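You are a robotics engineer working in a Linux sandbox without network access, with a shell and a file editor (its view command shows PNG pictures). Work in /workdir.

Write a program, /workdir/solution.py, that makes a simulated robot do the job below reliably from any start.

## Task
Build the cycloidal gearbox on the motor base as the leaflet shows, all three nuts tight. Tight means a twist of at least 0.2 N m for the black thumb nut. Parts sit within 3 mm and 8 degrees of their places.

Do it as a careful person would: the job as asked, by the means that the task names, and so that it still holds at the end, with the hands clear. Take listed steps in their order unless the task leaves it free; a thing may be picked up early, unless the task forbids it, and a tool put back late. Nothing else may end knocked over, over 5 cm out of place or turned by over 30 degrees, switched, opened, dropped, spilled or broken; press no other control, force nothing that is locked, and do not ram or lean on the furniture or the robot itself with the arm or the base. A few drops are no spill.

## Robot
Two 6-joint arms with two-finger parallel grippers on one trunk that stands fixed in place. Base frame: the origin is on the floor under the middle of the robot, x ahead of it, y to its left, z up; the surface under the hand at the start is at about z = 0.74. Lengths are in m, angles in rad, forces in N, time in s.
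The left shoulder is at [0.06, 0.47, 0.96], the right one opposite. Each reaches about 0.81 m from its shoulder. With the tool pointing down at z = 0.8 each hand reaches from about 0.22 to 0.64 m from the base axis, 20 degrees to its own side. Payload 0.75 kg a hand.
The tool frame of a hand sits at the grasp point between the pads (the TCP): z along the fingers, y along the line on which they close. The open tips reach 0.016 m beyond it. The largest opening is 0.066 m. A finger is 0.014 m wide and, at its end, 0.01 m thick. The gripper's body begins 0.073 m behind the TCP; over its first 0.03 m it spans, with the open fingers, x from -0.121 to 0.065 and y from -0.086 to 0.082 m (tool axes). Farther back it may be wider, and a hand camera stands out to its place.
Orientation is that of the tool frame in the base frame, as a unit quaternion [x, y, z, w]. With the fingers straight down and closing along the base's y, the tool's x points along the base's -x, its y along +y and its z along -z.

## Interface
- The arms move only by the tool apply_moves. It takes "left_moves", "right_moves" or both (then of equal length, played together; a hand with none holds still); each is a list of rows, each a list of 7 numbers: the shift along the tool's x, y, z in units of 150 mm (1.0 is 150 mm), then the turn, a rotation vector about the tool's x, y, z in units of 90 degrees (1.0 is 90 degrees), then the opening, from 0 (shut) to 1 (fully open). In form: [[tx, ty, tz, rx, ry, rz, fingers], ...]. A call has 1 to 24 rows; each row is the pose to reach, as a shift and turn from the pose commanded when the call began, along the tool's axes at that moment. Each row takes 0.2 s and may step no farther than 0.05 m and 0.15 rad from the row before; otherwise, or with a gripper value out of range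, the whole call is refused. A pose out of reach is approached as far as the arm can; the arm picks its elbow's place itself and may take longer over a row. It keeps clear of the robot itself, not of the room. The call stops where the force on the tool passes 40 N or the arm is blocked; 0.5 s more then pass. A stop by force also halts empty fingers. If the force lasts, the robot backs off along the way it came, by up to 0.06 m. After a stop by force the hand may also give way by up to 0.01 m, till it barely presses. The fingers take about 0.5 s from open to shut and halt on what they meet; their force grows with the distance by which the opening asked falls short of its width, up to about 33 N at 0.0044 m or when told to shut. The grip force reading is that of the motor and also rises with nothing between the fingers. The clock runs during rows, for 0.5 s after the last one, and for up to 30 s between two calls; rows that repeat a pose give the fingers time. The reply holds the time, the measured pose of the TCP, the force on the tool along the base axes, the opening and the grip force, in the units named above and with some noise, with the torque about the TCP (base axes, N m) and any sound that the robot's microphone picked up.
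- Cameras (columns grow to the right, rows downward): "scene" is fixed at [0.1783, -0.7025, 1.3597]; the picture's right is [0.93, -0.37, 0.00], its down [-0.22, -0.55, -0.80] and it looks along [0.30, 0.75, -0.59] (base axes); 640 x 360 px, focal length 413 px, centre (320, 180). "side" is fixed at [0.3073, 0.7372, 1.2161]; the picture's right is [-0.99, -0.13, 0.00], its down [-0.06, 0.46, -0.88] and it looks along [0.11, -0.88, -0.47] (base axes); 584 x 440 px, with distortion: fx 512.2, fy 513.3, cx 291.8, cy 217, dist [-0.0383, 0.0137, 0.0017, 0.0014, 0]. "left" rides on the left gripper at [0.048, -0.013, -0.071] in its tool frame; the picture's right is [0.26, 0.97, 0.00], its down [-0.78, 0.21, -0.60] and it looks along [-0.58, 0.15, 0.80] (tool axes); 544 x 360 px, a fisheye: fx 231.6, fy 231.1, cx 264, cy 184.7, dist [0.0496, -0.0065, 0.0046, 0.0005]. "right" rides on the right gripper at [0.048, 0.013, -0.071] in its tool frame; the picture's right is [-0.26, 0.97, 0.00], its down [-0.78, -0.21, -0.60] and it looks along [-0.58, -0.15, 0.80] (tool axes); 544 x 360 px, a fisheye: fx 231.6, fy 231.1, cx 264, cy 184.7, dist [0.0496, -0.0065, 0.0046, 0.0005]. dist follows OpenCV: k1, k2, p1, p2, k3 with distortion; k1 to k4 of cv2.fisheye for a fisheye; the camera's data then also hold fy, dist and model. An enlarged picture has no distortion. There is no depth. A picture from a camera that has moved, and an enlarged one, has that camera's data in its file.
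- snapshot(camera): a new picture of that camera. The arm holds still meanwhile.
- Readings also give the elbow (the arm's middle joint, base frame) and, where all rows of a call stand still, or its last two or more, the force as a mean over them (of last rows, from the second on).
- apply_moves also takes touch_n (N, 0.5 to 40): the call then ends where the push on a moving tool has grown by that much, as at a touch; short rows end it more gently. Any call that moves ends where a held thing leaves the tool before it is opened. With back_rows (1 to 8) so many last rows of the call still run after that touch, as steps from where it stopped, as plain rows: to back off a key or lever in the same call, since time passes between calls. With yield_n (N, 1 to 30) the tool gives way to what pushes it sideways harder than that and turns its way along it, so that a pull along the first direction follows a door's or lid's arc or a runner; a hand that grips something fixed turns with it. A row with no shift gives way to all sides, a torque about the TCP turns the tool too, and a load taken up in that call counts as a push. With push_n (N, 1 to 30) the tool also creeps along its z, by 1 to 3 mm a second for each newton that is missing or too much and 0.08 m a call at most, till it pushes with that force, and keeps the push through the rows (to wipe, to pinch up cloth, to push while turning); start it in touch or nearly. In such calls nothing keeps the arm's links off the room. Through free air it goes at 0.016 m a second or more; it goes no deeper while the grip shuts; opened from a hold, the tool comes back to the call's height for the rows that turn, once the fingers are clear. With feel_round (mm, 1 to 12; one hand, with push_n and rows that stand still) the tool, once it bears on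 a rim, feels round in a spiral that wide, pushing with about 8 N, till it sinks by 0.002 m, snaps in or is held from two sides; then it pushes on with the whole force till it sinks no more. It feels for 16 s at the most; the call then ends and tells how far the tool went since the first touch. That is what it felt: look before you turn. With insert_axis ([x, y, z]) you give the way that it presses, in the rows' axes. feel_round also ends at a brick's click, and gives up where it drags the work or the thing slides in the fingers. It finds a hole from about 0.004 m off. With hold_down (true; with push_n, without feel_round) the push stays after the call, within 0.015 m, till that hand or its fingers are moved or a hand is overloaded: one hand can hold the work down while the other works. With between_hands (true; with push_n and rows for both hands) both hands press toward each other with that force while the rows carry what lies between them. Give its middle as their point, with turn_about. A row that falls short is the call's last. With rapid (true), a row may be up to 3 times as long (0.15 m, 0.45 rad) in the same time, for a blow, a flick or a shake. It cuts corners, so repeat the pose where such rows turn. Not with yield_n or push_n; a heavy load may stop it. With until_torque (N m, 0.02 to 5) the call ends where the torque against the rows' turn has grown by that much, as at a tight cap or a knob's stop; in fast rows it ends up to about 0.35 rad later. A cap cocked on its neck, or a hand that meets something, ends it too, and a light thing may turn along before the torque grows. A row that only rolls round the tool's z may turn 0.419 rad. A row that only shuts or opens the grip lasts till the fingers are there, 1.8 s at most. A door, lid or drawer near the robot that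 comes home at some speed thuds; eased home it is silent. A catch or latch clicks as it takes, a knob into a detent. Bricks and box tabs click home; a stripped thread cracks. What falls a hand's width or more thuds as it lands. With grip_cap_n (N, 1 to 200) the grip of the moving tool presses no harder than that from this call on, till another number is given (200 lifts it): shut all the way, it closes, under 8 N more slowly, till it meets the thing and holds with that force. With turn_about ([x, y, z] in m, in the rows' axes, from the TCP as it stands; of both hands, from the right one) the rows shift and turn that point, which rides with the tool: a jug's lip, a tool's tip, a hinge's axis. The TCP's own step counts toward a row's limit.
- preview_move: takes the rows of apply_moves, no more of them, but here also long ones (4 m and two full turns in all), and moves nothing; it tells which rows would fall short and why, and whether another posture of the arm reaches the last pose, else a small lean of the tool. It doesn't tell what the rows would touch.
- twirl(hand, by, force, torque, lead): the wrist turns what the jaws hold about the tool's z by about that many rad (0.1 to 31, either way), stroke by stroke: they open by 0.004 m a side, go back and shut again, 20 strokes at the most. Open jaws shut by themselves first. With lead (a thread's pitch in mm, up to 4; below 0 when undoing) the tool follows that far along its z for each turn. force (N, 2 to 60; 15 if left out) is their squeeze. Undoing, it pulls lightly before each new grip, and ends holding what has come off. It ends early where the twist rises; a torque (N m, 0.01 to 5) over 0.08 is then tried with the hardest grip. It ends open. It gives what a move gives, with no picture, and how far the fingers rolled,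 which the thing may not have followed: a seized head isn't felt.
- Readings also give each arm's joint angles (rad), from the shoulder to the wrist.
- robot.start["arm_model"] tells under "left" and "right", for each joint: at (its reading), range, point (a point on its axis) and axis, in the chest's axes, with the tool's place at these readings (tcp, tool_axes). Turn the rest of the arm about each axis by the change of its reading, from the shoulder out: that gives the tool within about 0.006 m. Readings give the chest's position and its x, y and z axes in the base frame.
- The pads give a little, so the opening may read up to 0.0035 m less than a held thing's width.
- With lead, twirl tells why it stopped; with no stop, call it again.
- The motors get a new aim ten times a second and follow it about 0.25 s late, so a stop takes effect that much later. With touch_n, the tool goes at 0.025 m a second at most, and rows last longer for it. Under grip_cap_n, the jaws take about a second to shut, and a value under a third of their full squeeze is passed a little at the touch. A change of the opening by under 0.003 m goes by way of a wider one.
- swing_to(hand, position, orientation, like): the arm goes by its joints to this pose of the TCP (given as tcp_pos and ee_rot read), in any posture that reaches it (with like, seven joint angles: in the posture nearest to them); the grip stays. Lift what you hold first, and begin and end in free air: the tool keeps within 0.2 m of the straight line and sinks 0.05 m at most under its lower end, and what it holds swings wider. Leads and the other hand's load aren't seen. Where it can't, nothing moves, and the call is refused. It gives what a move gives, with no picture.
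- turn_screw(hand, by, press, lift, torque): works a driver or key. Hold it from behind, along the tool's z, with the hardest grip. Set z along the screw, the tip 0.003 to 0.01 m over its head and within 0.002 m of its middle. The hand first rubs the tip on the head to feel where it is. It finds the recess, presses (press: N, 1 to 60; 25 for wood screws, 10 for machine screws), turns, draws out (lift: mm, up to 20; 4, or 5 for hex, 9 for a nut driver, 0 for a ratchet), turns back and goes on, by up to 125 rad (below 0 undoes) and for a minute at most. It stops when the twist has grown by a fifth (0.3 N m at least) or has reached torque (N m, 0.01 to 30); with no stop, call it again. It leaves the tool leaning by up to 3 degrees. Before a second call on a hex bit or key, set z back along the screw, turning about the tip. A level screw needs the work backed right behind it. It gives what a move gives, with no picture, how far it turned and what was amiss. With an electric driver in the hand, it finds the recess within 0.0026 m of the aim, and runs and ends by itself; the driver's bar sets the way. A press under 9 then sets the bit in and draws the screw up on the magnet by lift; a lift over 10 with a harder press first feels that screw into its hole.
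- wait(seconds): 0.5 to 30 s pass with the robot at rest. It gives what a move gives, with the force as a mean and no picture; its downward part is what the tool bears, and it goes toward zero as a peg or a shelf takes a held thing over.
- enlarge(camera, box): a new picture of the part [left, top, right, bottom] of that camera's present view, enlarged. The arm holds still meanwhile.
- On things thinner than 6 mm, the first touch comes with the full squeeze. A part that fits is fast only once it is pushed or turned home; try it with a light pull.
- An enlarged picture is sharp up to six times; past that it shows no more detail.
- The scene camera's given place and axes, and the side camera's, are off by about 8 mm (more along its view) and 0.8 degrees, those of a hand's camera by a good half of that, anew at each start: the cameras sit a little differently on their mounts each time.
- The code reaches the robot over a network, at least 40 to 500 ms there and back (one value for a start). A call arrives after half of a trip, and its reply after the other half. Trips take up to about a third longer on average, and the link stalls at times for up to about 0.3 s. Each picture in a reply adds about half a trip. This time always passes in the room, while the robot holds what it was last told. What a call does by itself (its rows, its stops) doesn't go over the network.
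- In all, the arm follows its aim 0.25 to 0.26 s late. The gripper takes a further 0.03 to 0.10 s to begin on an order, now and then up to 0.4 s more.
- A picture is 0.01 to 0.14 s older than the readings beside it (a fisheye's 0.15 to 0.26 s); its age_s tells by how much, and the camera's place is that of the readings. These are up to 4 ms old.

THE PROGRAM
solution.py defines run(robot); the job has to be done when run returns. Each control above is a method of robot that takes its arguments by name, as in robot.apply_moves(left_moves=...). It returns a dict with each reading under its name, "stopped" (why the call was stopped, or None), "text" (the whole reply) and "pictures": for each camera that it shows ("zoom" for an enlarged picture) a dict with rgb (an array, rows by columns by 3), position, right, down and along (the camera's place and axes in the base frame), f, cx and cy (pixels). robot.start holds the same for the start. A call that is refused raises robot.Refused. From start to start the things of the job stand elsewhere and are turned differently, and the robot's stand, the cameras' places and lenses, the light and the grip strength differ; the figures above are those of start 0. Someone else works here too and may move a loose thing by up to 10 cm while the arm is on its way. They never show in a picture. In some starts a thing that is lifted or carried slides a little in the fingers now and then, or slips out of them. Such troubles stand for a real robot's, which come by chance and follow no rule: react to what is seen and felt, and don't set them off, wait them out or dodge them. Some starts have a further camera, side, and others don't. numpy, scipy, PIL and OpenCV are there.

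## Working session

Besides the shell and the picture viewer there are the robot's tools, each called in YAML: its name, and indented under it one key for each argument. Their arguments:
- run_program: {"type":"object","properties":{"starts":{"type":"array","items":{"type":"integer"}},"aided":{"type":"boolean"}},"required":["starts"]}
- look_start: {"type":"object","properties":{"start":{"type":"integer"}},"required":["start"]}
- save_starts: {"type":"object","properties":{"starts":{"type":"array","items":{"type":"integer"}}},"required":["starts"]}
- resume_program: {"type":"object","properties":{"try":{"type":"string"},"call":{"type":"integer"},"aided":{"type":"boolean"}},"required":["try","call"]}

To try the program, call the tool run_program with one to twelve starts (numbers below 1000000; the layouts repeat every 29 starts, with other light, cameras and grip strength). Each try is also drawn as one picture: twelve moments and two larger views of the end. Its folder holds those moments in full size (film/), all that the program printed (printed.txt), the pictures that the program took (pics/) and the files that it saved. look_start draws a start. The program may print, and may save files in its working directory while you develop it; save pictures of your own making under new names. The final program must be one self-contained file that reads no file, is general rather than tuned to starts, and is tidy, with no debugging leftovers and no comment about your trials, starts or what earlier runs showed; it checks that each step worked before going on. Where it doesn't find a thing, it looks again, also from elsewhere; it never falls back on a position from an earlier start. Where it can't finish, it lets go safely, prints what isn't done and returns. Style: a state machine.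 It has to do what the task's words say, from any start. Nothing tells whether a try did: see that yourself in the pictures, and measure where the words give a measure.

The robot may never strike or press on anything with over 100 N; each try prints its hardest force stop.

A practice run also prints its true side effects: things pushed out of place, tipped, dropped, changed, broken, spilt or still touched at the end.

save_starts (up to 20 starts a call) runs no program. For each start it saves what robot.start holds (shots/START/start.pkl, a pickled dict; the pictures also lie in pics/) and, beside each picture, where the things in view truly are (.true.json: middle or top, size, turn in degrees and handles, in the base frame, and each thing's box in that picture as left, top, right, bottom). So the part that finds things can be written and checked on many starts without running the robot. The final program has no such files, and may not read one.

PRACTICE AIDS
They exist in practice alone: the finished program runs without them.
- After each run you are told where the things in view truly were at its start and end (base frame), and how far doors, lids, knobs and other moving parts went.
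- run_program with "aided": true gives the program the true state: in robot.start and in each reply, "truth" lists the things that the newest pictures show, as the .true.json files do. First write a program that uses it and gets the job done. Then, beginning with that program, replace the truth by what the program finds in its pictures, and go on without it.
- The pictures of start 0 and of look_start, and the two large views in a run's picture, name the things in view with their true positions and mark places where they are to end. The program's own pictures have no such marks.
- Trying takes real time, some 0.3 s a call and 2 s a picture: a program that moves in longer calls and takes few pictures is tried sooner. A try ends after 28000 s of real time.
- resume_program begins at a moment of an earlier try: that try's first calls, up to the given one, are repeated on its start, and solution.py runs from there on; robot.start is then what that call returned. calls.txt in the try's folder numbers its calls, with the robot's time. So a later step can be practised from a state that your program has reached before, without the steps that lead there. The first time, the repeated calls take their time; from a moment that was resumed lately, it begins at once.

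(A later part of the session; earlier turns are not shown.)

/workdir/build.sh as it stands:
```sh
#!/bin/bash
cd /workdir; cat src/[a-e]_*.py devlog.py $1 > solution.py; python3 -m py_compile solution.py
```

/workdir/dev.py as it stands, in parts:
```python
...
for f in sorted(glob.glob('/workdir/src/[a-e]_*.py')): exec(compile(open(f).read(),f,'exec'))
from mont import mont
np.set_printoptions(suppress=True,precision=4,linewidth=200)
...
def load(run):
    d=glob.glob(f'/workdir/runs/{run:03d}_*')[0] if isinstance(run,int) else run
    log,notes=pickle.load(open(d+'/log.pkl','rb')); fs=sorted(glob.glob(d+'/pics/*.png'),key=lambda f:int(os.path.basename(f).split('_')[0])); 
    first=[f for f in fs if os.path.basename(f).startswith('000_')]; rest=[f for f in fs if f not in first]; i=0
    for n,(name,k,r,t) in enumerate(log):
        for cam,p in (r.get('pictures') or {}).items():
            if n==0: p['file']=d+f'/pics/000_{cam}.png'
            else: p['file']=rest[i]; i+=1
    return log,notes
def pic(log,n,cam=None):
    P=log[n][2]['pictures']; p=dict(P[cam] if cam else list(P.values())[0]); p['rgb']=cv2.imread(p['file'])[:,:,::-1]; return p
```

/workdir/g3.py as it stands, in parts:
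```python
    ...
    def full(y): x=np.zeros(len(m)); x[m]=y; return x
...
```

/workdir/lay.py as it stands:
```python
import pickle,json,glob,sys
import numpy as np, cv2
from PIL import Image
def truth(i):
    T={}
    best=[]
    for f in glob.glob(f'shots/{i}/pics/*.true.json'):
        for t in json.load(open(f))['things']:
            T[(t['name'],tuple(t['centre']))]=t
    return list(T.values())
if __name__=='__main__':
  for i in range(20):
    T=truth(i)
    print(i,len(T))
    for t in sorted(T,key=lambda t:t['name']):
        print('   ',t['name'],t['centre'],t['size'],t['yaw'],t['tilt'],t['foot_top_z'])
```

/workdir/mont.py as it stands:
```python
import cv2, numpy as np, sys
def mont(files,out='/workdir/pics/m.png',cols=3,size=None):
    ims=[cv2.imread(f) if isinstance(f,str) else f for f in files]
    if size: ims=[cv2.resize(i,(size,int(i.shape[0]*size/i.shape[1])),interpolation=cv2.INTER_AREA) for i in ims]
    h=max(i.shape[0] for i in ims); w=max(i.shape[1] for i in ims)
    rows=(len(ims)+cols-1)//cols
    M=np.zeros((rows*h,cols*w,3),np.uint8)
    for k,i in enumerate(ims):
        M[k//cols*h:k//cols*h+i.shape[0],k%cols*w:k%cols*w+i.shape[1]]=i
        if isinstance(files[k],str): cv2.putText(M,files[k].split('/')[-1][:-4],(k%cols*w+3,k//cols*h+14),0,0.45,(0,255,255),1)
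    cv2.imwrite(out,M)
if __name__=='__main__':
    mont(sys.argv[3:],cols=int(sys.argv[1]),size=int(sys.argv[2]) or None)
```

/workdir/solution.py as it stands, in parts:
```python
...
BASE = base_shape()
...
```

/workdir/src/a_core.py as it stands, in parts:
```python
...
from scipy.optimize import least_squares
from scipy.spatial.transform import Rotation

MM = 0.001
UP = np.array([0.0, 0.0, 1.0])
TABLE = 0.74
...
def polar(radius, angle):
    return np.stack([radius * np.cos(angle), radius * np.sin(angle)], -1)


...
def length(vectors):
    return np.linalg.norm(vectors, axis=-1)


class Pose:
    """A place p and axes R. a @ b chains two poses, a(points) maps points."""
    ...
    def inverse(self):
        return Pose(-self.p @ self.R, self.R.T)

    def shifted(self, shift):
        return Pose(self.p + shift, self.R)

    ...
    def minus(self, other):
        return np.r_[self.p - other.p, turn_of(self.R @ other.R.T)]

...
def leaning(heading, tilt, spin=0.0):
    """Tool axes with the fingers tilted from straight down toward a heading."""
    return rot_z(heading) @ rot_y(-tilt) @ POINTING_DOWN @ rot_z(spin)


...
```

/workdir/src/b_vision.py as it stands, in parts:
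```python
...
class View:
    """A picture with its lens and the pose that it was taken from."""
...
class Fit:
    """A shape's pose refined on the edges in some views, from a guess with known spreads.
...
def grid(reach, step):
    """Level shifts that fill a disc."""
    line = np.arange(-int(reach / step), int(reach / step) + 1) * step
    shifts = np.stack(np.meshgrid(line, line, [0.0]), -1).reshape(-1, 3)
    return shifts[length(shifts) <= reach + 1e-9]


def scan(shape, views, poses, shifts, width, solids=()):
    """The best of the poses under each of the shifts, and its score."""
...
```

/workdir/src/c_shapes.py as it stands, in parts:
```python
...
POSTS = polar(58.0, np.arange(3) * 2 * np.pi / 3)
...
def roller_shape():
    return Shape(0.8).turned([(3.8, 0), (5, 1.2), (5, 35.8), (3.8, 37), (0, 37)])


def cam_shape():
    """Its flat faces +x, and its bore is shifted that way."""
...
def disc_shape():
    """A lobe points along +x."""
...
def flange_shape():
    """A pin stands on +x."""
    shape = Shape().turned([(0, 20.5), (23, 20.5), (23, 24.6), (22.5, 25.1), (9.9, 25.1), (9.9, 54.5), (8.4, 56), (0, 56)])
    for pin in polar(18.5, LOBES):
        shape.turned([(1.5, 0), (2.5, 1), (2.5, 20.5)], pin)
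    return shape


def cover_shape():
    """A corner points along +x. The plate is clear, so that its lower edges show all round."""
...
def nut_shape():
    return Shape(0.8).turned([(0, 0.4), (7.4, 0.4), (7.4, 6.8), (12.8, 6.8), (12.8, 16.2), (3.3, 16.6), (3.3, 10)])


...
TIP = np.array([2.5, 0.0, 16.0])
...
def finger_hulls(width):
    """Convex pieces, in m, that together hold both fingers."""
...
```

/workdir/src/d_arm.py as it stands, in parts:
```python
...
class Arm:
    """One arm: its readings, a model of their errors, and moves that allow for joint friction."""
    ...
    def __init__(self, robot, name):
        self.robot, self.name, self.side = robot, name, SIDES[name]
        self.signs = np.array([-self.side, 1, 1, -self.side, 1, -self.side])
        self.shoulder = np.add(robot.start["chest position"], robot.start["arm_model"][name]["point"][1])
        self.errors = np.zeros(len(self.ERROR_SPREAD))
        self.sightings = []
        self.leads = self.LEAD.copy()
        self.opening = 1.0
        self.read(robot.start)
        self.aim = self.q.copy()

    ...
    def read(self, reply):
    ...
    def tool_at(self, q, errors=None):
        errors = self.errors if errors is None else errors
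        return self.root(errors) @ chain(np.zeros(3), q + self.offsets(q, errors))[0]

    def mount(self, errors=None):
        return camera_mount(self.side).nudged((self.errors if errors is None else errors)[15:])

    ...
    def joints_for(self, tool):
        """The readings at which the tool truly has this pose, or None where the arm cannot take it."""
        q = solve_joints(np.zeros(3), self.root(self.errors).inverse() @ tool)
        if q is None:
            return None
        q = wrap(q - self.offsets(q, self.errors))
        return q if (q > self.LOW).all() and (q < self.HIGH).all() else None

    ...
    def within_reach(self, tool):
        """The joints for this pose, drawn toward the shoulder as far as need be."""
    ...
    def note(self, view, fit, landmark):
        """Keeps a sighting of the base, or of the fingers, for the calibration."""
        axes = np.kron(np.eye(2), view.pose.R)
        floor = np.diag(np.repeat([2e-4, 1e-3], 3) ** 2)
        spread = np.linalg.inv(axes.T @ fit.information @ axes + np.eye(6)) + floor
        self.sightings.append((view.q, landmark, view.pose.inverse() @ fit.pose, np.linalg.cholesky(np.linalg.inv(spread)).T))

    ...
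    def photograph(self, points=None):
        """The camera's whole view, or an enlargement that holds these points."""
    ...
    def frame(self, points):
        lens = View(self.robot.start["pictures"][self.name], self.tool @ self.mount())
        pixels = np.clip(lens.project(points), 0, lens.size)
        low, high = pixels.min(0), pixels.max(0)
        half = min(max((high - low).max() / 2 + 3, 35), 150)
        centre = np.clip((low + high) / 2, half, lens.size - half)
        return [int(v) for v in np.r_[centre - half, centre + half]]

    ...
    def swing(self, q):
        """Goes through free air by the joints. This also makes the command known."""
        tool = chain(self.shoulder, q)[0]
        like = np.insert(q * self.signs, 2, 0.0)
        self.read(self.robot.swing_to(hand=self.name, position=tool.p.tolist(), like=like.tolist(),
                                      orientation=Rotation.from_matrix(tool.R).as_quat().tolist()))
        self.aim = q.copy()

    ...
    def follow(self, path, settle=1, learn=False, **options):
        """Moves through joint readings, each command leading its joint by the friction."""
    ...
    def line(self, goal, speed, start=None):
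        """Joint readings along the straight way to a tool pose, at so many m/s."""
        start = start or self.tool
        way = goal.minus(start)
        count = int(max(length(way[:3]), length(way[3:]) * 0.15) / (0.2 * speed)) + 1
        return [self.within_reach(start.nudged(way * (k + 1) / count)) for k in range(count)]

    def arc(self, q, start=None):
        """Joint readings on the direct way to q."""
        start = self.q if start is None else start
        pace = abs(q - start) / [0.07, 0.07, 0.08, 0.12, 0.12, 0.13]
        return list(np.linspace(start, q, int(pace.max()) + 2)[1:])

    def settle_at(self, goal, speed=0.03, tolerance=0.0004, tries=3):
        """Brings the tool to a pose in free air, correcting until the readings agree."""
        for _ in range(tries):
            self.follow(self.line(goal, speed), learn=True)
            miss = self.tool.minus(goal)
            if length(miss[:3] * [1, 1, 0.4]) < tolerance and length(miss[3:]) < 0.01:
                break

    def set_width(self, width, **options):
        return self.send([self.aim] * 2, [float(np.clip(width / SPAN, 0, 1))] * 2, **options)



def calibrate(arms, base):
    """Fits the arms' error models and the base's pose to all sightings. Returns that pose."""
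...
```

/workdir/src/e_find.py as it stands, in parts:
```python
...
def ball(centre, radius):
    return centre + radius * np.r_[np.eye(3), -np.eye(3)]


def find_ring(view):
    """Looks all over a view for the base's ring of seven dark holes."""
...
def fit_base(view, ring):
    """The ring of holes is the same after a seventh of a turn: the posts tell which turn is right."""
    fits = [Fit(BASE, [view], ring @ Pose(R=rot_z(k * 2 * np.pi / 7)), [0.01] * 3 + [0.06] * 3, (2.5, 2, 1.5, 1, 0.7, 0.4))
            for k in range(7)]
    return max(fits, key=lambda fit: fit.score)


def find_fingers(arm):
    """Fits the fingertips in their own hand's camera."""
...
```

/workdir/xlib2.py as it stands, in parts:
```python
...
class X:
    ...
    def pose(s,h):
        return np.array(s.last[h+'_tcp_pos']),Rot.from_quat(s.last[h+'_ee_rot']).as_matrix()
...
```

```bash
cd /workdir && python3 - <<'E'
s=open('src/d_arm.py').read()
s=s.replace('''        self.errors = np.zeros(len(self.ERROR_SPREAD))
''','''        self.lens = robot.start["pictures"][name]
        self.errors = np.zeros(len(self.ERROR_SPREAD))
''')
s=s.replace('View(self.robot.start["pictures"][self.name], self.tool @ self.mount())','View(self.lens, self.tool @ self.mount())')
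s=s.replace('''    def settle_at(''','''    def travel(self, goal, height, **options):
        """Goes up to a height, across, and down to a tool pose."""
        def raised(pose):
            return pose.shifted(UP * max(0.0, height - pose.p[2]))

        path = self.line(raised(self.tool), 0.12)
        path += [self.within_reach(raised(self.tool_at(q))) for q in self.arc(self.within_reach(raised(goal)), path[-1])]
        path += self.line(goal, 0.1, self.tool_at(path[-1]))
        return self.follow(path, settle=2, **options)

    def settle_at(''')
open('src/d_arm.py','w').write(s)
E
cat > src/f_plan.py <<'E'


# ---------------------------------------------------------------- the parts

class Kind:
    """A kind of part, in mm: its bulk as (radius, foot, top) drums, and where the fingertips grip it."""

    def __init__(self, name, shape, drums, grip_radius, grip_height, symmetry):
        self.name, self.shape, self.drums = name, shape, np.array(drums) * MM
        self.radius, self.height = self.drums[:, 0].max(), self.drums[:, 2].max()
        self.grip_width, self.grip_height = 2 * grip_radius * MM, grip_height * MM
        self.symmetry = symmetry

    def hulls(self):
        """Points round each drum."""
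        angles = np.arange(16) * np.pi / 8
        return [np.concatenate([np.c_[polar(radius, angles), np.full(16, z)] for z in (foot, top)])
                for radius, foot, top in self.drums]


ROLLER = Kind("roller", roller_shape(), [(5, 0, 37)], 5, 24, 0)
CAM = Kind("cam", cam_shape(), [(9, 0, 22)], 9, 11, 1)
DISC = Kind("disc", disc_shape(), [(29.3, 0, 10), (12, 10, 22)], 12, 13.5, 6)
FLANGE = Kind("flange", flange_shape(), [(23, 0, 25), (9.9, 25, 56)], 9.9, 41, 6)
COVER = Kind("cover", cover_shape(), [(67, 0, 6), (17.9, 6, 20)], 17.9, 10, 3)
NUT = Kind("nut", nut_shape(), [(12.8, 0, 17)], 12.8, 9, 0)


class Thing:
    def __init__(self, kind, pose):
        self.kind, self.pose = kind, pose

    def drums(self):
        """Upright cylinders (x, y, radius, foot, top) that hold it."""
        x, y, z = self.pose.p
        return [(x, y, radius, z + foot, z + top) for radius, foot, top in self.kind.drums]


def base_drums(base):
    x, y, z = base.p
    drums = [(x, y, 0.068, TABLE, z), (x, y, 0.004, z, z + 0.031)]
    for post in base(np.c_[POSTS * MM, np.zeros(3)]):
        drums += [(*post[:2], 0.006, z, z + 0.0275), (*post[:2], 0.003, z, z + 0.049)]
    return drums


# ---------------------------------------------------------------- room for the hand

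def box_corners(xs, ys, zs):
    return np.array([[x, y, z] for x in xs for y in ys for z in zs]) * MM


BODY = [box_corners((-35, 65), (-86, 86), (-73, -200)), box_corners((-121, 0), (-45, 45), (-73, -200))]


class Room:
    """What stands on the table, as points, to tell how much room a pose leaves the hand."""

    def __init__(self, base, drums):
        self.base = base
        points = []
        for x, y, radius, foot, top in drums:
            for r in np.arange(radius, 0, -0.012):
                count = int(2 * np.pi * r / 0.007) + 4
                ring = [x, y] + polar(r, np.arange(count) * 2 * np.pi / count)
                points += [np.c_[ring, np.full(count, z)] for z in np.arange(top, foot, -0.008)[:4 if r == radius else 1]]
        self.points = np.concatenate(points)

    def gaps(self, tools, width):
        """For each tool pose, the gap to things on the table and the gap to the station's bounds."""
        pieces = [*finger_hulls(width), *BODY]
        planes = [np.unique(ConvexHull(piece).equations.round(6), axis=0) for piece in pieces]
        firsts = np.cumsum([0] + [len(faces) for faces in planes[:-1]])
        planes, corners = np.concatenate(planes), np.concatenate(pieces)
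        gaps = []
        for tool in tools:
            near = self.points[length(self.points - tool.p) < 0.2]
            heights = tool.inverse()(near) @ planes[:, :3].T + planes[:, 3]
            things = np.maximum.reduceat(heights, firsts, 1).min() if len(near) else 1.0
            ahead, aside, up = (tool(corners) - [*self.base.p[:2], TABLE]).T
            leaflet = (0.22 - ahead) * 0.87 + up * 0.5
            neighbours = np.maximum(0.35 - abs(aside), up - 0.22)
            gaps.append((min(things, up.min()), min(leaflet.min(), neighbours.min())))
        return np.array(gaps).reshape(-1, 2).T


# ---------------------------------------------------------------- choosing grips

HEADINGS = np.arange(36) * np.pi / 18
TILTS = np.array([-0.2, -0.1, 0, 0.1, 0.2, 0.3, 0.4, 0.5, 0.6, 0.7])


def grip_on(kind, heading, tilt):
    """The tool's pose in a part's frame when it grips with this heading and tilt."""
    axes = leaning(heading, tilt)
    return Pose(UP * (kind.grip_height + 0.003 * abs(tilt)) - axes @ TIP * MM, axes)


def stance_costs(arm, room, kind, pose, width):
    """The cost of holding a part at a pose, for each tilt and each heading in the part's frame."""
    costs = np.full((len(TILTS), len(HEADINGS)), np.inf)
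    for row, tilt in enumerate(TILTS):
        tools, columns = [], []
        for column, heading in enumerate(HEADINGS):
            tool = pose @ grip_on(kind, heading, tilt)
            q = arm.joints_for(tool.shifted(UP * 0.04))
            if q is not None and (q > arm.LOW + 0.1).all() and (q < arm.HIGH - 0.1).all():
                tools.append(tool)
                columns.append(column)
                costs[row, column] = (2 * tilt ** 2 + 0.03 * q[5] ** 2 + 0.3 * q[3] ** 2 + 3 * max(0, 0.95 - q[2]) ** 2
                                      + 2 * max(0, -tilt))
        things, bounds = room.gaps(tools, width)
        costs[row, columns] += (np.exp(np.minimum(2 - things / 0.002, 9)) + np.exp(np.minimum(-bounds / 0.015, 9)))
    return costs


def best_carry(kind, pick_costs, place_costs):
    """The cheapest pair of stances: its cost, the grip, and how far the part is turned from its listed pose."""
    step = len(HEADINGS) // kind.symmetry if kind.symmetry else 1
    turns = np.arange(0, len(HEADINGS), step)
    totals = np.array([pick_costs + np.roll(place_costs, -shift, 1) for shift in turns])
    shift, row, column = np.unravel_index(totals.argmin(), totals.shape)
    return totals.min(), grip_on(kind, HEADINGS[column], TILTS[row]), HEADINGS[turns[shift]]
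E
sed -i 's/from scipy.spatial.transform import Rotation/from scipy.spatial import ConvexHull\nfrom scipy.spatial.transform import Rotation/' src/a_core.py
sed -i 's/\[a-e\]_/[a-h]_/' build.sh dev.py
cat > devlog.py <<'E'

# ---- development only
import pickle as _pickle, time as _time, traceback as _tb, os as _os
np.set_printoptions(suppress=True,precision=4,linewidth=200)
class Logged:
    def __init__(s,robot):
        s.r=robot; s.start=robot.start; s.Refused=robot.Refused; s.log=[('start',{},s.strip(robot.start),0)]; s.notes=[]; s.t0=_time.time(); s.truth={}; s.see(robot.start)
    def see(s,r):
        t=r.get('truth') or []
        if isinstance(t,dict): t=t.get('things',[])
        s.last_truth=t or getattr(s,'last_truth',[])
        for x in t: s.truth[(x['name'],tuple(np.round(x['centre'][:2],2)))]=x
    def strip(s,r):
        r=dict(r)
        if r.get('pictures'): r['pictures']={k:{a:b for a,b in p.items() if a!='rgb'} for k,p in r['pictures'].items()}
        return r
    def __getattr__(s,name):
        if name.startswith('__'): raise AttributeError(name)
        def f(**k):
            try: r=getattr(s.r,name)(**k)
            except s.Refused as e:
                s.log.append((name,k,{'refused':str(e)},_time.time()-s.t0)); raise
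            s.see(r); s.log.append((name,k,s.strip(r),_time.time()-s.t0)); return r
        return f
    def n(s): return len(s.log)-1
    def keep(s,**k): s.notes.append(dict(n=s.n(),**k))
    def save(s): open('log.pkl','wb').write(_dumps((s.log,s.notes)))
    def checkpoint(s,job,name=None): open('ck_%s.pkl'%(name or s.n()),'wb').write(_dumps(job)); s.save()
class _P(_pickle.Pickler):
    def persistent_id(s,o):
        if isinstance(o,Logged): return ('robot',)
        if isinstance(o,Kind): return ('g',o.name.upper())
        if isinstance(o,type) and globals().get(o.__name__) is o and o.__module__==Pose.__module__: return ('g',o.__name__)
def _dumps(x):
    import io; b=io.BytesIO(); _P(b,2).dump(x); return b.getvalue()
def _loads(path,robot=None,G=None):
    class U(_pickle.Unpickler):
        def persistent_load(s,i): return robot if i[0]=='robot' else (G or globals())[i[1]]
    return U(open(path,'rb')).load()
def run(robot):
    global LOGGED
    LOGGED=r=Logged(robot)
    try: main(r)
    except Exception: print(_tb.format_exc()[-1500:])
    finally: r.save(); print('calls',r.n(),'real %.0f s'%(_time.time()-r.t0))
E
python3 - <<'E'
s=open('/workdir/dev.py').read()
s=s.replace("from mont import mont","exec(open('/workdir/devlog.py').read())\nfrom mont import mont").replace("pickle.load(open(d+'/log.pkl','rb'))","_loads(d+'/log.pkl')")
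open('/workdir/dev.py','w').write(s)
E
cat > x2.py <<'E'

def camera_pose(arm, place, heading, tilt):
    axes=leaning(heading,tilt)
    return Pose(np.array(place)-axes@arm.mount().p,axes)
def park(arm):
    return Pose([0.26,0.42*arm.side,1.06],leaning(-0.2*arm.side,0))
def vantages(arm,base):
    s=arm.side; b=base.p*[1,1,0]
    yield camera_pose(arm,b+[-0.19,0.19*s,1.03],-0.2*s,0.1)
    yield camera_pose(arm,b+[-0.03,0.29*s,1.05],-1.3*s,0.15)
    yield camera_pose(arm,b+[0.10,0.2*s,1.05],-2.0*s,0.05)
    for spin,tilt in ((-0.3,0.4),(0.9,0.1)):
        h=arm.heading(base.p)+spin*s; look=tilt+0.3
        yield camera_pose(arm,base.p+0.22*np.r_[-np.sin(look)*polar(1,h),np.cos(look)],h,tilt)
class Job:
    def __init__(s,r):
        s.r=r; s.arms=[Arm(r,h) for h in ('right','left')]; s.base=None
    def sight(s,arm,guess=None):
        if guess is None:
            vw=arm.photograph(); s.r.keep(tag='wide',h=arm.name,q=arm.q,w=arm.width); guess=find_ring(vw)
            vw=arm.photograph(ball(guess.p,0.075)); f=fit_base(vw,guess)
        else:
            vw=arm.photograph(); s.r.keep(tag='wide',h=arm.name,q=arm.q,w=arm.width)
            vw=arm.photograph(ball(guess.p,0.09))
            g=scan(BASE,[vw],[guess],grid(0.04,0.003),0.003)[0]
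            f=Fit(BASE,[vw],g,[.01]*3+[.05]*3,(3,2.5,2,1.5,1,.7))
        s.r.keep(tag='base',h=arm.name,q=arm.q,w=arm.width)
        f=Fit(BASE,[vw],f.pose,[.005]*3+[.03]*3,(.7,.4,.25))
        e=f.pose.minus(s.base or f.pose)*1e3
        if f.score>0.6: arm.note(vw,f,'base'); s.base=calibrate(s.arms,s.base or f.pose)
        print(arm.name,'%.2f'%f.score,f.count,e.round(1))
    def survey(s):
        for a in s.arms: a.swing(a.within_reach(park(a)))
        for a in s.arms:
            a.travel(camera_pose(a,[0.22,0.04*a.side,1.09],0,0.2),1.0)
            vw,f=find_fingers(a); a.note(vw,f,'fingers'); calibrate([a],Pose()); s.r.keep(tag='fingers',h=a.name,q=a.q,w=a.width)
            a.set_width(0.004)
            s.sight(a)
            for v in vantages(a,s.base):
                a.travel(v,0.95); s.sight(a,s.base)
            a.travel(park(a),1.0)
        print(s.base.p,np.degrees(s.base.yaw))
def main(r):
    print(_os.getcwd(),_os.path.exists('/workdir/lay.py'))
    j=Job(r); j.survey(); r.keep(tag='cal',errors={a.name:a.errors for a in j.arms},base=j.base)
    r.snapshot(camera='scene'); r.keep(tag='scene')
    j.truth=list(r.truth.values()); r.checkpoint(j)
E
./build.sh x2.py
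```

```text
(no output)
```

run_program:
  starts: [0,1,3,9]
  aided: true

```text
start 0: the program ran to its end; ended at 81 s after 47 calls; force stops 0; side effects: none; picture: runs/009_start0/film.png
truly, at the start (base frame, m): brass cam middle [0.54, 0.023, 0.751], turned -177.0 degrees; steel roller middle [0.558, 0.071, 0.758], turned 154.0 degrees; steel roller middle [0.594, -0.047, 0.758], turned -143.0 degrees; steel roller middle [0.372, 0.137, 0.758], turned 85.0 degrees; steel roller middle [0.263, 0.263, 0.758], turned 33.0 degrees; steel roller middle [0.471, 0.227, 0.758], turned -117.0 degrees; steel roller middle [0.456, 0.162, 0.758], turned 78.0 degrees; steel roller middle [0.307, -0.178, 0.758], turned 161.0 degrees; green lobed disc middle [0.571, 0.144, 0.751], turned 97.0 degrees; purple output flange middle [0.585, 0.218, 0.768], turned 169.0 degrees; clear cover middle [0.553, -0.266, 0.75], turned -169.0 degrees; black thumb nut middle [0.274, -0.278, 0.748], turned -58.0 degrees; black thumb nut middle [0.232, -0.179, 0.748], turned 15.0 degrees; black thumb nut middle [0.407, -0.147, 0.748], turned 166.0 degrees; roller holder middle [0.29, 0.17, 0.749], turned -90.0 degrees; motor base middle [0.405, -0.02, 0.795], turned -90.0 degrees
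truly, at the end (base frame, m): brass cam middle [0.54, 0.023, 0.751], turned -177.0 degrees; steel roller middle [0.558, 0.071, 0.758], turned 154.0 degrees; steel roller middle [0.594, -0.047, 0.758], turned -143.0 degrees; steel roller middle [0.372, 0.137, 0.758], turned 85.0 degrees; steel roller middle [0.263, 0.263, 0.758], turned 33.0 degrees; steel roller middle [0.471, 0.227, 0.758], turned -117.0 degrees; steel roller middle [0.456, 0.162, 0.758], turned 78.0 degrees; steel roller middle [0.307, -0.178, 0.758], turned 161.0 degrees; green lobed disc middle [0.571, 0.144, 0.751], turned 97.0 degrees; purple output flange middle [0.585, 0.218, 0.768], turned 169.0 degrees; clear cover middle [0.553, -0.266, 0.75], turned -169.0 degrees; black thumb nut middle [0.274, -0.278, 0.748], turned -58.0 degrees; black thumb nut middle [0.232, -0.179, 0.748], turned 15.0 degrees; black thumb nut middle [0.407, -0.147, 0.748], turned 166.0 degrees; brass collet middle [0.285, -0.49, 0.766], turned -90.0 degrees; blue lock pin middle [0.281, 0.458, 0.755], turned -90.0 degrees
/workdir/runs/009_start0 True
right 0.78 700 [0. 0. 0. 0. 0. 0.]
right 0.81 80 [ -6.1   2.2   5.4  39.1 -69.   -0.1]
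right 0.79 194 [-10.1  -6.4  -7.3 -35.8  76.3   6. ]
right 0.82 103 [ 0.7 -3.7  3.2 -5.7 -8.3 -8.1]
right 0.77 655 [ -1.1  -7.7   3.2 -10.8  10.1 -15.6]
right 0.71 579 [-0.3 -0.6  0.7 -0.7  9.1  3.8]
left 0.12 921 [   5.6    5.5  -43.1   94.6   48.6 1502. ]
left 0.78 516 [ 25.8 -10.2  15.2 -27.4 -50.6  56.4]
left 0.00 0 [ -6. -39.   0.   0.   0.   0.]
left 0.88 26 [-0.6 -5.1 -0.8 -9.7 -2.7 -0. ]
left 0.79 611 [ 0.2  1.5  0.7  0.3  3.6 -0.7]
left 0.71 618 [-1.   1.6 -1.1  9.8  6.   1.8]
[ 0.4    -0.0169  0.802 ] 0.2373295234674648
calls 47 real 99 s

start 1: the program ran to its end; ended at 13 s after 7 calls; force stops 0; side effects: none; picture: runs/009_start1/film.png
truly, at the start (base frame, m): brass cam middle [0.395, 0.187, 0.751], turned -9.0 degrees; steel roller middle [0.421, 0.047, 0.758], turned -21.0 degrees; steel roller middle [0.349, -0.094, 0.758], turned 104.0 degrees; steel roller middle [0.511, -0.057, 0.758], turned -37.0 degrees; steel roller middle [0.272, -0.18, 0.758], turned 145.0 degrees; steel roller middle [0.5, 0.144, 0.758], turned -124.0 degrees; steel roller middle [0.335, -0.139, 0.758], turned 30.0 degrees; steel roller middle [0.366, 0.145, 0.758], turned 5.0 degrees; green lobed disc middle [0.498, 0.023, 0.751], turned -16.0 degrees; purple output flange middle [0.627, -0.075, 0.768], turned -115.0 degrees; clear cover middle [0.596, -0.332, 0.75], turned 164.0 degrees; black thumb nut middle [0.565, -0.21, 0.748], turned 62.0 degrees; black thumb nut middle [0.461, -0.323, 0.748], turned -64.0 degrees; black thumb nut middle [0.343, -0.329, 0.748], turned 63.0 degrees; roller holder middle [0.34, 0.02, 0.749], turned -90.0 degrees; orange fingertip middle [0.435, 0.22, 0.753], turned -90.0 degrees
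truly, at the end (base frame, m): brass cam middle [0.395, 0.187, 0.751], turned -9.0 degrees; steel roller middle [0.421, 0.047, 0.758], turned -21.0 degrees; steel roller middle [0.349, -0.094, 0.758], turned 104.0 degrees; steel roller middle [0.511, -0.057, 0.758], turned -37.0 degrees; steel roller middle [0.272, -0.18, 0.758], turned 145.0 degrees; steel roller middle [0.5, 0.144, 0.758], turned -124.0 degrees; steel roller middle [0.335, -0.139, 0.758], turned 30.0 degrees; steel roller middle [0.366, 0.145, 0.758], turned 5.0 degrees; green lobed disc middle [0.498, 0.023, 0.751], turned -16.0 degrees; purple output flange middle [0.627, -0.075, 0.768], turned -115.0 degrees; clear cover middle [0.596, -0.332, 0.75], turned 164.0 degrees; black thumb nut middle [0.565, -0.21, 0.748], turned 62.0 degrees; black thumb nut middle [0.461, -0.323, 0.748], turned -64.0 degrees; black thumb nut middle [0.343, -0.329, 0.748], turned 63.0 degrees; roller holder middle [0.34, 0.02, 0.749], turned -90.0 degrees; brass hand nut middle [0.315, 0.44, 0.748], turned -90.0 degrees
/workdir/runs/009_start1 True
right 0.13 827 [0. 0. 0. 0. 0. 0.]
Traceback (most recent call last):
  File "solution.py", line 928, in run
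    try: main(r)
         ~~~~^^^
  File "solution.py", line 975, in main
    j=Job(r); j.survey(); r.keep(tag='cal',errors={a.name:a.errors for a in j.arms},base=j.base)
              ~~~~~~~~^^
  File "solution.py", line 969, in survey
    for v in vantages(a,s.base):
             ~~~~~~~~^^^^^^^^^^
  File "solution.py", line 938, in vantages
    s=arm.side; b=base.p*[1,1,0]
                  ^^^^^^
AttributeError: 'NoneType' object has no attribute 'p'

calls 7 real 14 s

start 3: the program ran to its end; ended at 13 s after 7 calls; force stops 0; side effects: none; picture: runs/009_start3/film.png
truly, at the start (base frame, m): brass cam middle [0.403, -0.237, 0.751], turned 160.0 degrees; steel roller middle [0.364, 0.032, 0.758], turned 139.0 degrees; steel roller middle [0.424, 0.168, 0.758], turned 12.0 degrees; steel roller middle [0.452, 0.088, 0.758], turned 79.0 degrees; steel roller middle [0.444, -0.163, 0.758], turned -82.0 degrees; steel roller middle [0.404, -0.123, 0.758], turned 2.0 degrees; steel roller middle [0.317, -0.119, 0.758], turned -3.0 degrees; steel roller middle [0.287, 0.174, 0.758], turned 101.0 degrees; green lobed disc middle [0.477, 0.286, 0.751], turned -12.0 degrees; purple output flange middle [0.576, 0.062, 0.768], turned -41.0 degrees; clear cover middle [0.682, -0.217, 0.75], turned -162.0 degrees; black thumb nut middle [0.57, -0.127, 0.748], turned -32.0 degrees; black thumb nut middle [0.349, -0.051, 0.748], turned 74.0 degrees; black thumb nut middle [0.523, -0.18, 0.748], turned -4.0 degrees; roller holder middle [0.34, 0.17, 0.749], turned -90.0 degrees; motor base middle [0.455, -0.02, 0.795], turned -90.0 degrees
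truly, at the end (base frame, m): brass cam middle [0.403, -0.237, 0.751], turned 160.0 degrees; steel roller middle [0.364, 0.032, 0.758], turned 139.0 degrees; steel roller middle [0.424, 0.168, 0.758], turned 12.0 degrees; steel roller middle [0.452, 0.088, 0.758], turned 79.0 degrees; steel roller middle [0.444, -0.163, 0.758], turned -82.0 degrees; steel roller middle [0.404, -0.123, 0.758], turned 2.0 degrees; steel roller middle [0.317, -0.119, 0.758], turned -3.0 degrees; steel roller middle [0.287, 0.174, 0.758], turned 101.0 degrees; green lobed disc middle [0.477, 0.286, 0.751], turned -12.0 degrees; purple output flange middle [0.576, 0.062, 0.768], turned -41.0 degrees; clear cover middle [0.682, -0.217, 0.75], turned -162.0 degrees; black thumb nut middle [0.57, -0.127, 0.748], turned -32.0 degrees; black thumb nut middle [0.349, -0.051, 0.748], turned 74.0 degrees; black thumb nut middle [0.523, -0.18, 0.748], turned -4.0 degrees; motor base middle [0.455, -0.02, 0.795], turned -90.0 degrees; blue lock pin middle [0.331, 0.458, 0.755], turned -90.0 degrees
/workdir/runs/009_start3 True
right 0.12 919 [0. 0. 0. 0. 0. 0.]
Traceback (most recent call last):
  File "solution.py", line 928, in run
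    try: main(r)
         ~~~~^^^
  File "solution.py", line 975, in main
    j=Job(r); j.survey(); r.keep(tag='cal',errors={a.name:a.errors for a in j.arms},base=j.base)
              ~~~~~~~~^^
  File "solution.py", line 969, in survey
    for v in vantages(a,s.base):
             ~~~~~~~~^^^^^^^^^^
  File "solution.py", line 938, in vantages
    s=arm.side; b=base.p*[1,1,0]
                  ^^^^^^
AttributeError: 'NoneType' object has no attribute 'p'

calls 7 real 16 s

start 9: the program ran to its end; ended at 11 s after 7 calls; force stops 0; side effects: none; picture: runs/009_start9/film.png
truly, at the start (base frame, m): brass cam middle [0.567, -0.035, 0.751], turned -1.0 degrees; steel roller middle [0.305, 0.257, 0.758], turned 59.0 degrees; steel roller middle [0.473, 0.19, 0.758], turned 135.0 degrees; steel roller middle [0.35, 0.242, 0.758], turned -86.0 degrees; steel roller middle [0.357, 0.003, 0.758], turned -174.0 degrees; steel roller middle [0.516, 0.054, 0.758], turned 121.0 degrees; steel roller middle [0.433, 0.09, 0.758], turned -147.0 degrees; steel roller middle [0.345, -0.097, 0.758], turned 149.0 degrees; green lobed disc middle [0.614, 0.166, 0.751], turned -76.0 degrees; purple output flange middle [0.605, -0.131, 0.768], turned 169.0 degrees; clear cover middle [0.606, -0.294, 0.75], turned 12.0 degrees; black thumb nut middle [0.454, 0.048, 0.748], turned 51.0 degrees; black thumb nut middle [0.307, -0.35, 0.748], turned 169.0 degrees; black thumb nut middle [0.467, -0.238, 0.748], turned 53.0 degrees; roller holder middle [0.34, 0.12, 0.749], turned -90.0 degrees; motor base middle [0.455, -0.07, 0.795], turned -90.0 degrees
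truly, at the end (base frame, m): brass cam middle [0.567, -0.035, 0.751], turned -1.0 degrees; steel roller middle [0.305, 0.257, 0.758], turned 59.0 degrees; steel roller middle [0.473, 0.19, 0.758], turned 135.0 degrees; steel roller middle [0.35, 0.242, 0.758], turned -86.0 degrees; steel roller middle [0.357, 0.003, 0.758], turned -174.0 degrees; steel roller middle [0.516, 0.054, 0.758], turned 121.0 degrees; steel roller middle [0.433, 0.09, 0.758], turned -147.0 degrees; steel roller middle [0.345, -0.097, 0.758], turned 149.0 degrees; green lobed disc middle [0.614, 0.166, 0.751], turned -76.0 degrees; purple output flange middle [0.605, -0.131, 0.768], turned 169.0 degrees; clear cover middle [0.606, -0.294, 0.75], turned 12.0 degrees; black thumb nut middle [0.454, 0.048, 0.748], turned 51.0 degrees; black thumb nut middle [0.307, -0.35, 0.748], turned 169.0 degrees; black thumb nut middle [0.467, -0.238, 0.748], turned 53.0 degrees; motor base middle [0.455, -0.07, 0.795], turned -90.0 degrees; blue lock pin middle [0.331, 0.408, 0.755], turned -90.0 degrees
/workdir/runs/009_start9 True
right 0.17 828 [0. 0. 0. 0. 0. 0.]
Traceback (most recent call last):
  File "solution.py", line 928, in run
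    try: main(r)
         ~~~~^^^
  File "solution.py", line 975, in main
    j=Job(r); j.survey(); r.keep(tag='cal',errors={a.name:a.errors for a in j.arms},base=j.base)
              ~~~~~~~~^^
  File "solution.py", line 969, in survey
    for v in vantages(a,s.base):
             ~~~~~~~~^^^^^^^^^^
  File "solution.py", line 938, in vantages
    s=arm.side; b=base.p*[1,1,0]
                  ^^^^^^
AttributeError: 'NoneType' object has no attribute 'p'

calls 7 real 15 s
```

```bash
cd /workdir && cat > h1.py <<'E'
from dev import *
ims=[]
for s in (1,3,9,0):
  log,notes=load(f'runs/009_start{s}')
  for n in notes:
    if n['tag']=='wide':
        p=pic(log,n['n']); ims.append((255*(p['rgb'][:,:,::-1]/255.)**0.7).astype(np.uint8))
mont(ims[:9],'/tmp/a.png',3,500)
E
python3 h1.py
```

```text
(no output)
```

View /tmp/a.png

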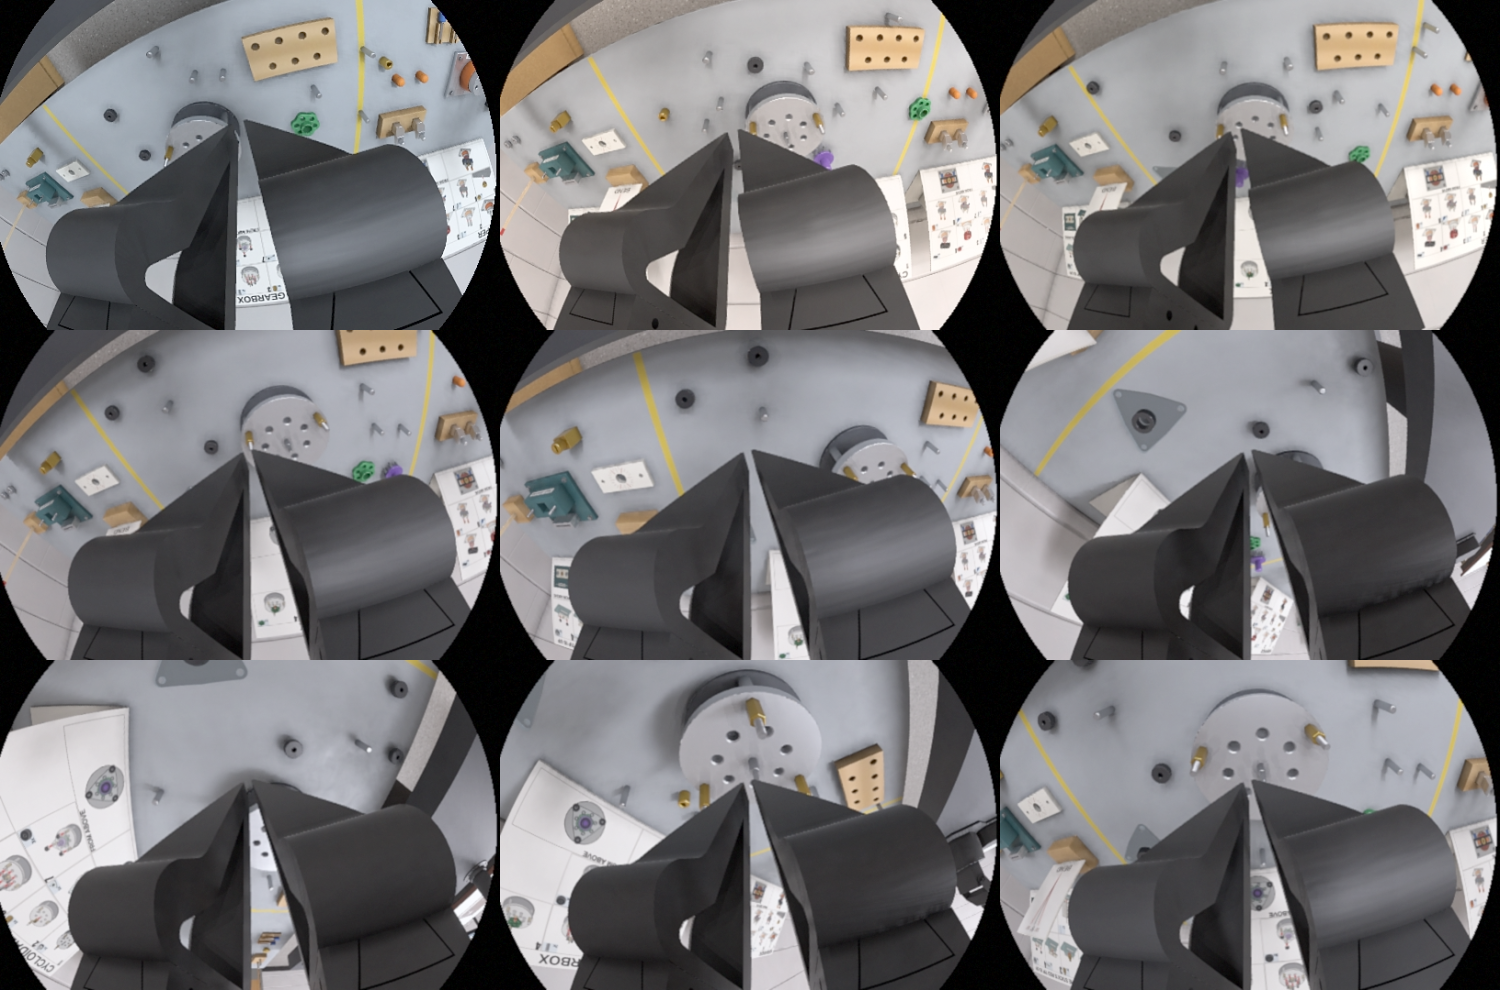

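```bash
cd /workdir && python3 - <<'E'
s=open('x2.py').read()
a=s.index('def camera_pose'); b=s.index('class Job')
s='''
def gaze(arm, eye, target, lower=0.0):
    """The tool pose that has the camera at eye and the target just over the gap between the fingertips."""
    ray=np.subtract(target,eye); gap=np.array([0,0,0.03])-arm.mount().p
    tilt=np.arctan2(length(ray[:2]),-ray[2])-np.arctan2(-gap[0],gap[2])+lower
    level=leaning(0,tilt)@gap
    axes=leaning(np.arctan2(ray[1],ray[0])-np.arctan2(level[1],max(level[0],0.04)),tilt)
    return Pose(eye-axes@arm.mount().p,axes)
def park(arm):
    return Pose([0.26,0.42*arm.side,1.06],leaning(-0.2*arm.side,0))
def vantages(arm,base):
    s=arm.side
    for eye in ([-0.21,0.19*s,0.27],[-0.03,0.3*s,0.27],[0.11,0.2*s,0.26],[-0.13,-0.03*s,0.2],[-0.06,0.13*s,0.17]):
        yield gaze(arm,base.p+eye,base.p)
'''+s[b:]
s=s.replace("camera_pose(a,[0.22,0.04*a.side,1.09],0,0.2)","gaze(a,np.array([0.2,0.05*a.side,1.1]),s.base.p if s.base else [0.45,-0.03,0.8],0.15)").replace("            a.set_width(0.004)\n","").replace("s.sight(a)\n","s.sight(a,s.base)\n").replace("    print(_os.getcwd(),_os.path.exists('/workdir/lay.py'))\n","")
open('x2.py','w').write(s)
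E
./build.sh x2.py
```

```text
(no output)
```

run_program:
  starts: [0,1,3]
  aided: true

```text
start 0: the program ran to its end; ended at 85 s after 46 calls; force stops 0; side effects: none; picture: runs/010_start0/film.png
truly, at the start (base frame, m): brass cam middle [0.54, 0.023, 0.751], turned -177.0 degrees; steel roller middle [0.558, 0.071, 0.758], turned 154.0 degrees; steel roller middle [0.594, -0.047, 0.758], turned -143.0 degrees; steel roller middle [0.372, 0.137, 0.758], turned 85.0 degrees; steel roller middle [0.263, 0.263, 0.758], turned 33.0 degrees; steel roller middle [0.471, 0.227, 0.758], turned -117.0 degrees; steel roller middle [0.456, 0.162, 0.758], turned 78.0 degrees; steel roller middle [0.307, -0.178, 0.758], turned 161.0 degrees; green lobed disc middle [0.571, 0.144, 0.751], turned 97.0 degrees; purple output flange middle [0.585, 0.218, 0.768], turned 169.0 degrees; clear cover middle [0.553, -0.266, 0.75], turned -169.0 degrees; black thumb nut middle [0.274, -0.278, 0.748], turned -58.0 degrees; black thumb nut middle [0.232, -0.179, 0.748], turned 15.0 degrees; black thumb nut middle [0.407, -0.147, 0.748], turned 166.0 degrees; roller holder middle [0.29, 0.17, 0.749], turned -90.0 degrees; motor base middle [0.405, -0.02, 0.795], turned -90.0 degrees
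truly, at the end (base frame, m): brass cam middle [0.54, 0.023, 0.751], turned -177.0 degrees; steel roller middle [0.558, 0.071, 0.758], turned 154.0 degrees; steel roller middle [0.594, -0.047, 0.758], turned -143.0 degrees; steel roller middle [0.372, 0.137, 0.758], turned 85.0 degrees; steel roller middle [0.263, 0.263, 0.758], turned 33.0 degrees; steel roller middle [0.471, 0.227, 0.758], turned -117.0 degrees; steel roller middle [0.456, 0.162, 0.758], turned 78.0 degrees; steel roller middle [0.307, -0.178, 0.758], turned 161.0 degrees; green lobed disc middle [0.571, 0.144, 0.751], turned 97.0 degrees; purple output flange middle [0.585, 0.218, 0.768], turned 169.0 degrees; clear cover middle [0.553, -0.266, 0.75], turned -169.0 degrees; black thumb nut middle [0.274, -0.278, 0.748], turned -58.0 degrees; black thumb nut middle [0.232, -0.179, 0.748], turned 15.0 degrees; black thumb nut middle [0.407, -0.147, 0.748], turned 166.0 degrees; blue lock pin middle [0.281, 0.458, 0.755], turned -90.0 degrees; brass collet middle [0.285, -0.49, 0.766], turned -90.0 degrees
right 0.78 902 [0. 0. 0. 0. 0. 0.]
right 0.77 853 [ -0.8   1.8   3.9   5.8 -11.   -4.4]
right 0.79 884 [ 1.   0.6  0.2  0.8  0.6 -3.3]
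right 0.78 910 [ 0.1 -0.5  1.2  1.7  2.   0.4]
right 0.79 859 [ 0.7  0.4 -0.   2.8  0.2  1.2]
right 0.78 793 [-0.1 -0.   0.1 -1.7  2.5 -1.8]
left 0.79 894 [ 19.3 -16.1   6.6 -39.6 -41.7  42.5]
left 0.78 830 [ 1.5 -3.4 -0.3 -1.4  1.1  1.6]
left 0.79 898 [ 2.  -4.8 -0.8  3.9 -3.5 13. ]
left 0.79 903 [-1.4 -1.4  0.6 -1.9 -4.2  2.8]
left 0.77 832 [  1.7   2.9   0.1 -13.   -3.4  -2.9]
left 0.81 782 [ 1.1 -0.2  0.5  0.7  0.9 -0.4]
[ 0.4022 -0.0194  0.802 ] -0.028770675575265962
calls 46 real 96 s

start 1: the program ran to its end; ended at 99 s after 47 calls; force stops 0; side effects: none; picture: runs/010_start1/film.png
truly, at the start (base frame, m): brass cam middle [0.395, 0.187, 0.751], turned -9.0 degrees; steel roller middle [0.421, 0.047, 0.758], turned -21.0 degrees; steel roller middle [0.349, -0.094, 0.758], turned 104.0 degrees; steel roller middle [0.511, -0.057, 0.758], turned -37.0 degrees; steel roller middle [0.272, -0.18, 0.758], turned 145.0 degrees; steel roller middle [0.5, 0.144, 0.758], turned -124.0 degrees; steel roller middle [0.335, -0.139, 0.758], turned 30.0 degrees; steel roller middle [0.366, 0.145, 0.758], turned 5.0 degrees; green lobed disc middle [0.498, 0.023, 0.751], turned -16.0 degrees; purple output flange middle [0.627, -0.075, 0.768], turned -115.0 degrees; clear cover middle [0.596, -0.332, 0.75], turned 164.0 degrees; black thumb nut middle [0.565, -0.21, 0.748], turned 62.0 degrees; black thumb nut middle [0.461, -0.323, 0.748], turned -64.0 degrees; black thumb nut middle [0.343, -0.329, 0.748], turned 63.0 degrees; roller holder middle [0.34, 0.02, 0.749], turned -90.0 degrees; orange fingertip middle [0.435, 0.22, 0.753], turned -90.0 degrees
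truly, at the end (base frame, m): brass cam middle [0.395, 0.187, 0.751], turned -9.0 degrees; steel roller middle [0.421, 0.047, 0.758], turned -21.0 degrees; steel roller middle [0.349, -0.094, 0.758], turned 104.0 degrees; steel roller middle [0.511, -0.057, 0.758], turned -37.0 degrees; steel roller middle [0.272, -0.18, 0.758], turned 145.0 degrees; steel roller middle [0.5, 0.144, 0.758], turned -124.0 degrees; steel roller middle [0.335, -0.139, 0.758], turned 30.0 degrees; steel roller middle [0.366, 0.145, 0.758], turned 5.0 degrees; green lobed disc middle [0.498, 0.023, 0.751], turned -16.0 degrees; purple output flange middle [0.627, -0.075, 0.768], turned -115.0 degrees; clear cover middle [0.596, -0.332, 0.75], turned 164.0 degrees; black thumb nut middle [0.565, -0.21, 0.748], turned 62.0 degrees; black thumb nut middle [0.461, -0.323, 0.748], turned -64.0 degrees; black thumb nut middle [0.343, -0.329, 0.748], turned 63.0 degrees; brass hand nut middle [0.315, 0.44, 0.748], turned -90.0 degrees; blue lock pin middle [0.331, 0.352, 0.755], turned -90.0 degrees
right 0.80 883 [0. 0. 0. 0. 0. 0.]
right 0.80 818 [ -3.2  -0.5   5.4   6.9 -13.5  -7.3]
right 0.78 877 [-1.2  0.1 -1.5 -2.   3.  -1.3]
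right 0.81 906 [-0.1 -0.4  1.   2.1 -1.9  0.2]
right 0.80 862 [ 0.6  0.2  0.5  2.4 -1.   0.8]
right 0.79 824 [ 0.1  0.3  0.3  0.2  0.3 -0.6]
left 0.41 787 [   0.4  -20.1   26.3 -104.4 -144.4    4.1]
left 0.82 799 [  9.9 -18.   21.5 -37.6 -61.   21.5]
left 0.80 877 [-0.7  1.  -1.7  5.2  5.2  1.2]
left 0.79 803 [ 0.5 -0.1  0.1  0.   0.9  1.6]
left 0.76 364 [ 0.5  0.5 -0.  -3.3 -0.6  0.4]
left 0.81 805 [ 0.3 -0.3  0.2  2.7  1.5  0.9]
[ 0.451  -0.1673  0.802 ] 0.5530017253083579
calls 47 real 99 s

start 3: the program ran to its end; ended at 95 s after 47 calls; force stops 0; side effects: none; picture: runs/010_start3/film.png
truly, at the start (base frame, m): brass cam middle [0.403, -0.237, 0.751], turned 160.0 degrees; steel roller middle [0.364, 0.032, 0.758], turned 139.0 degrees; steel roller middle [0.424, 0.168, 0.758], turned 12.0 degrees; steel roller middle [0.452, 0.088, 0.758], turned 79.0 degrees; steel roller middle [0.444, -0.163, 0.758], turned -82.0 degrees; steel roller middle [0.404, -0.123, 0.758], turned 2.0 degrees; steel roller middle [0.317, -0.119, 0.758], turned -3.0 degrees; steel roller middle [0.287, 0.174, 0.758], turned 101.0 degrees; green lobed disc middle [0.477, 0.286, 0.751], turned -12.0 degrees; purple output flange middle [0.576, 0.062, 0.768], turned -41.0 degrees; clear cover middle [0.682, -0.217, 0.75], turned -162.0 degrees; black thumb nut middle [0.57, -0.127, 0.748], turned -32.0 degrees; black thumb nut middle [0.349, -0.051, 0.748], turned 74.0 degrees; black thumb nut middle [0.523, -0.18, 0.748], turned -4.0 degrees; roller holder middle [0.34, 0.17, 0.749], turned -90.0 degrees; motor base middle [0.455, -0.02, 0.795], turned -90.0 degrees
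truly, at the end (base frame, m): brass cam middle [0.403, -0.237, 0.751], turned 160.0 degrees; steel roller middle [0.364, 0.032, 0.758], turned 139.0 degrees; steel roller middle [0.424, 0.168, 0.758], turned 12.0 degrees; steel roller middle [0.452, 0.088, 0.758], turned 79.0 degrees; steel roller middle [0.444, -0.163, 0.758], turned -82.0 degrees; steel roller middle [0.404, -0.123, 0.758], turned 2.0 degrees; steel roller middle [0.317, -0.119, 0.758], turned -3.0 degrees; steel roller middle [0.287, 0.174, 0.758], turned 101.0 degrees; green lobed disc middle [0.477, 0.286, 0.751], turned -12.0 degrees; purple output flange middle [0.576, 0.062, 0.768], turned -41.0 degrees; clear cover middle [0.682, -0.217, 0.75], turned -162.0 degrees; black thumb nut middle [0.57, -0.127, 0.748], turned -32.0 degrees; black thumb nut middle [0.349, -0.051, 0.748], turned 74.0 degrees; black thumb nut middle [0.523, -0.18, 0.748], turned -4.0 degrees; blue lock pin middle [0.331, 0.458, 0.755], turned -90.0 degrees; brass collet middle [0.335, -0.49, 0.766], turned -90.0 degrees
right 0.83 886 [0. 0. 0. 0. 0. 0.]
right 0.82 793 [-0.6  2.8 -0.7  4.1 13.3  1.9]
right 0.81 882 [ 0.  -0.8  0.6  0.7  2.8 -2.1]
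right 0.80 885 [1.4 1.5 0.4 2.8 0.5 0.3]
right 0.82 809 [ 0.3  0.1  0.2  3.2 -2.3  1.9]
right 0.79 819 [-0.1  0.2  0.2 -0.8  0.2  0. ]
left 0.80 896 [  5.9 -25.9  18.9 -33.  -59.2 -39.3]
left 0.79 835 [ 0.8 -0.9  1.9 -1.1 -2.6  2.2]
left 0.78 877 [-0.2 -0.3 -1.3  3.2  3.2  2.5]
left 0.79 899 [ 1.8 -2.4  3.7 -4.5  0.4  3. ]
left 0.81 820 [-0.   1.1 -1.5 -3.1 -3.5  1. ]
left 0.78 802 [-0.5  0.  -0.2  0.9  3.  -1.4]
[ 0.4466 -0.0204  0.802 ] 0.10790970323486061
calls 47 real 99 s
```

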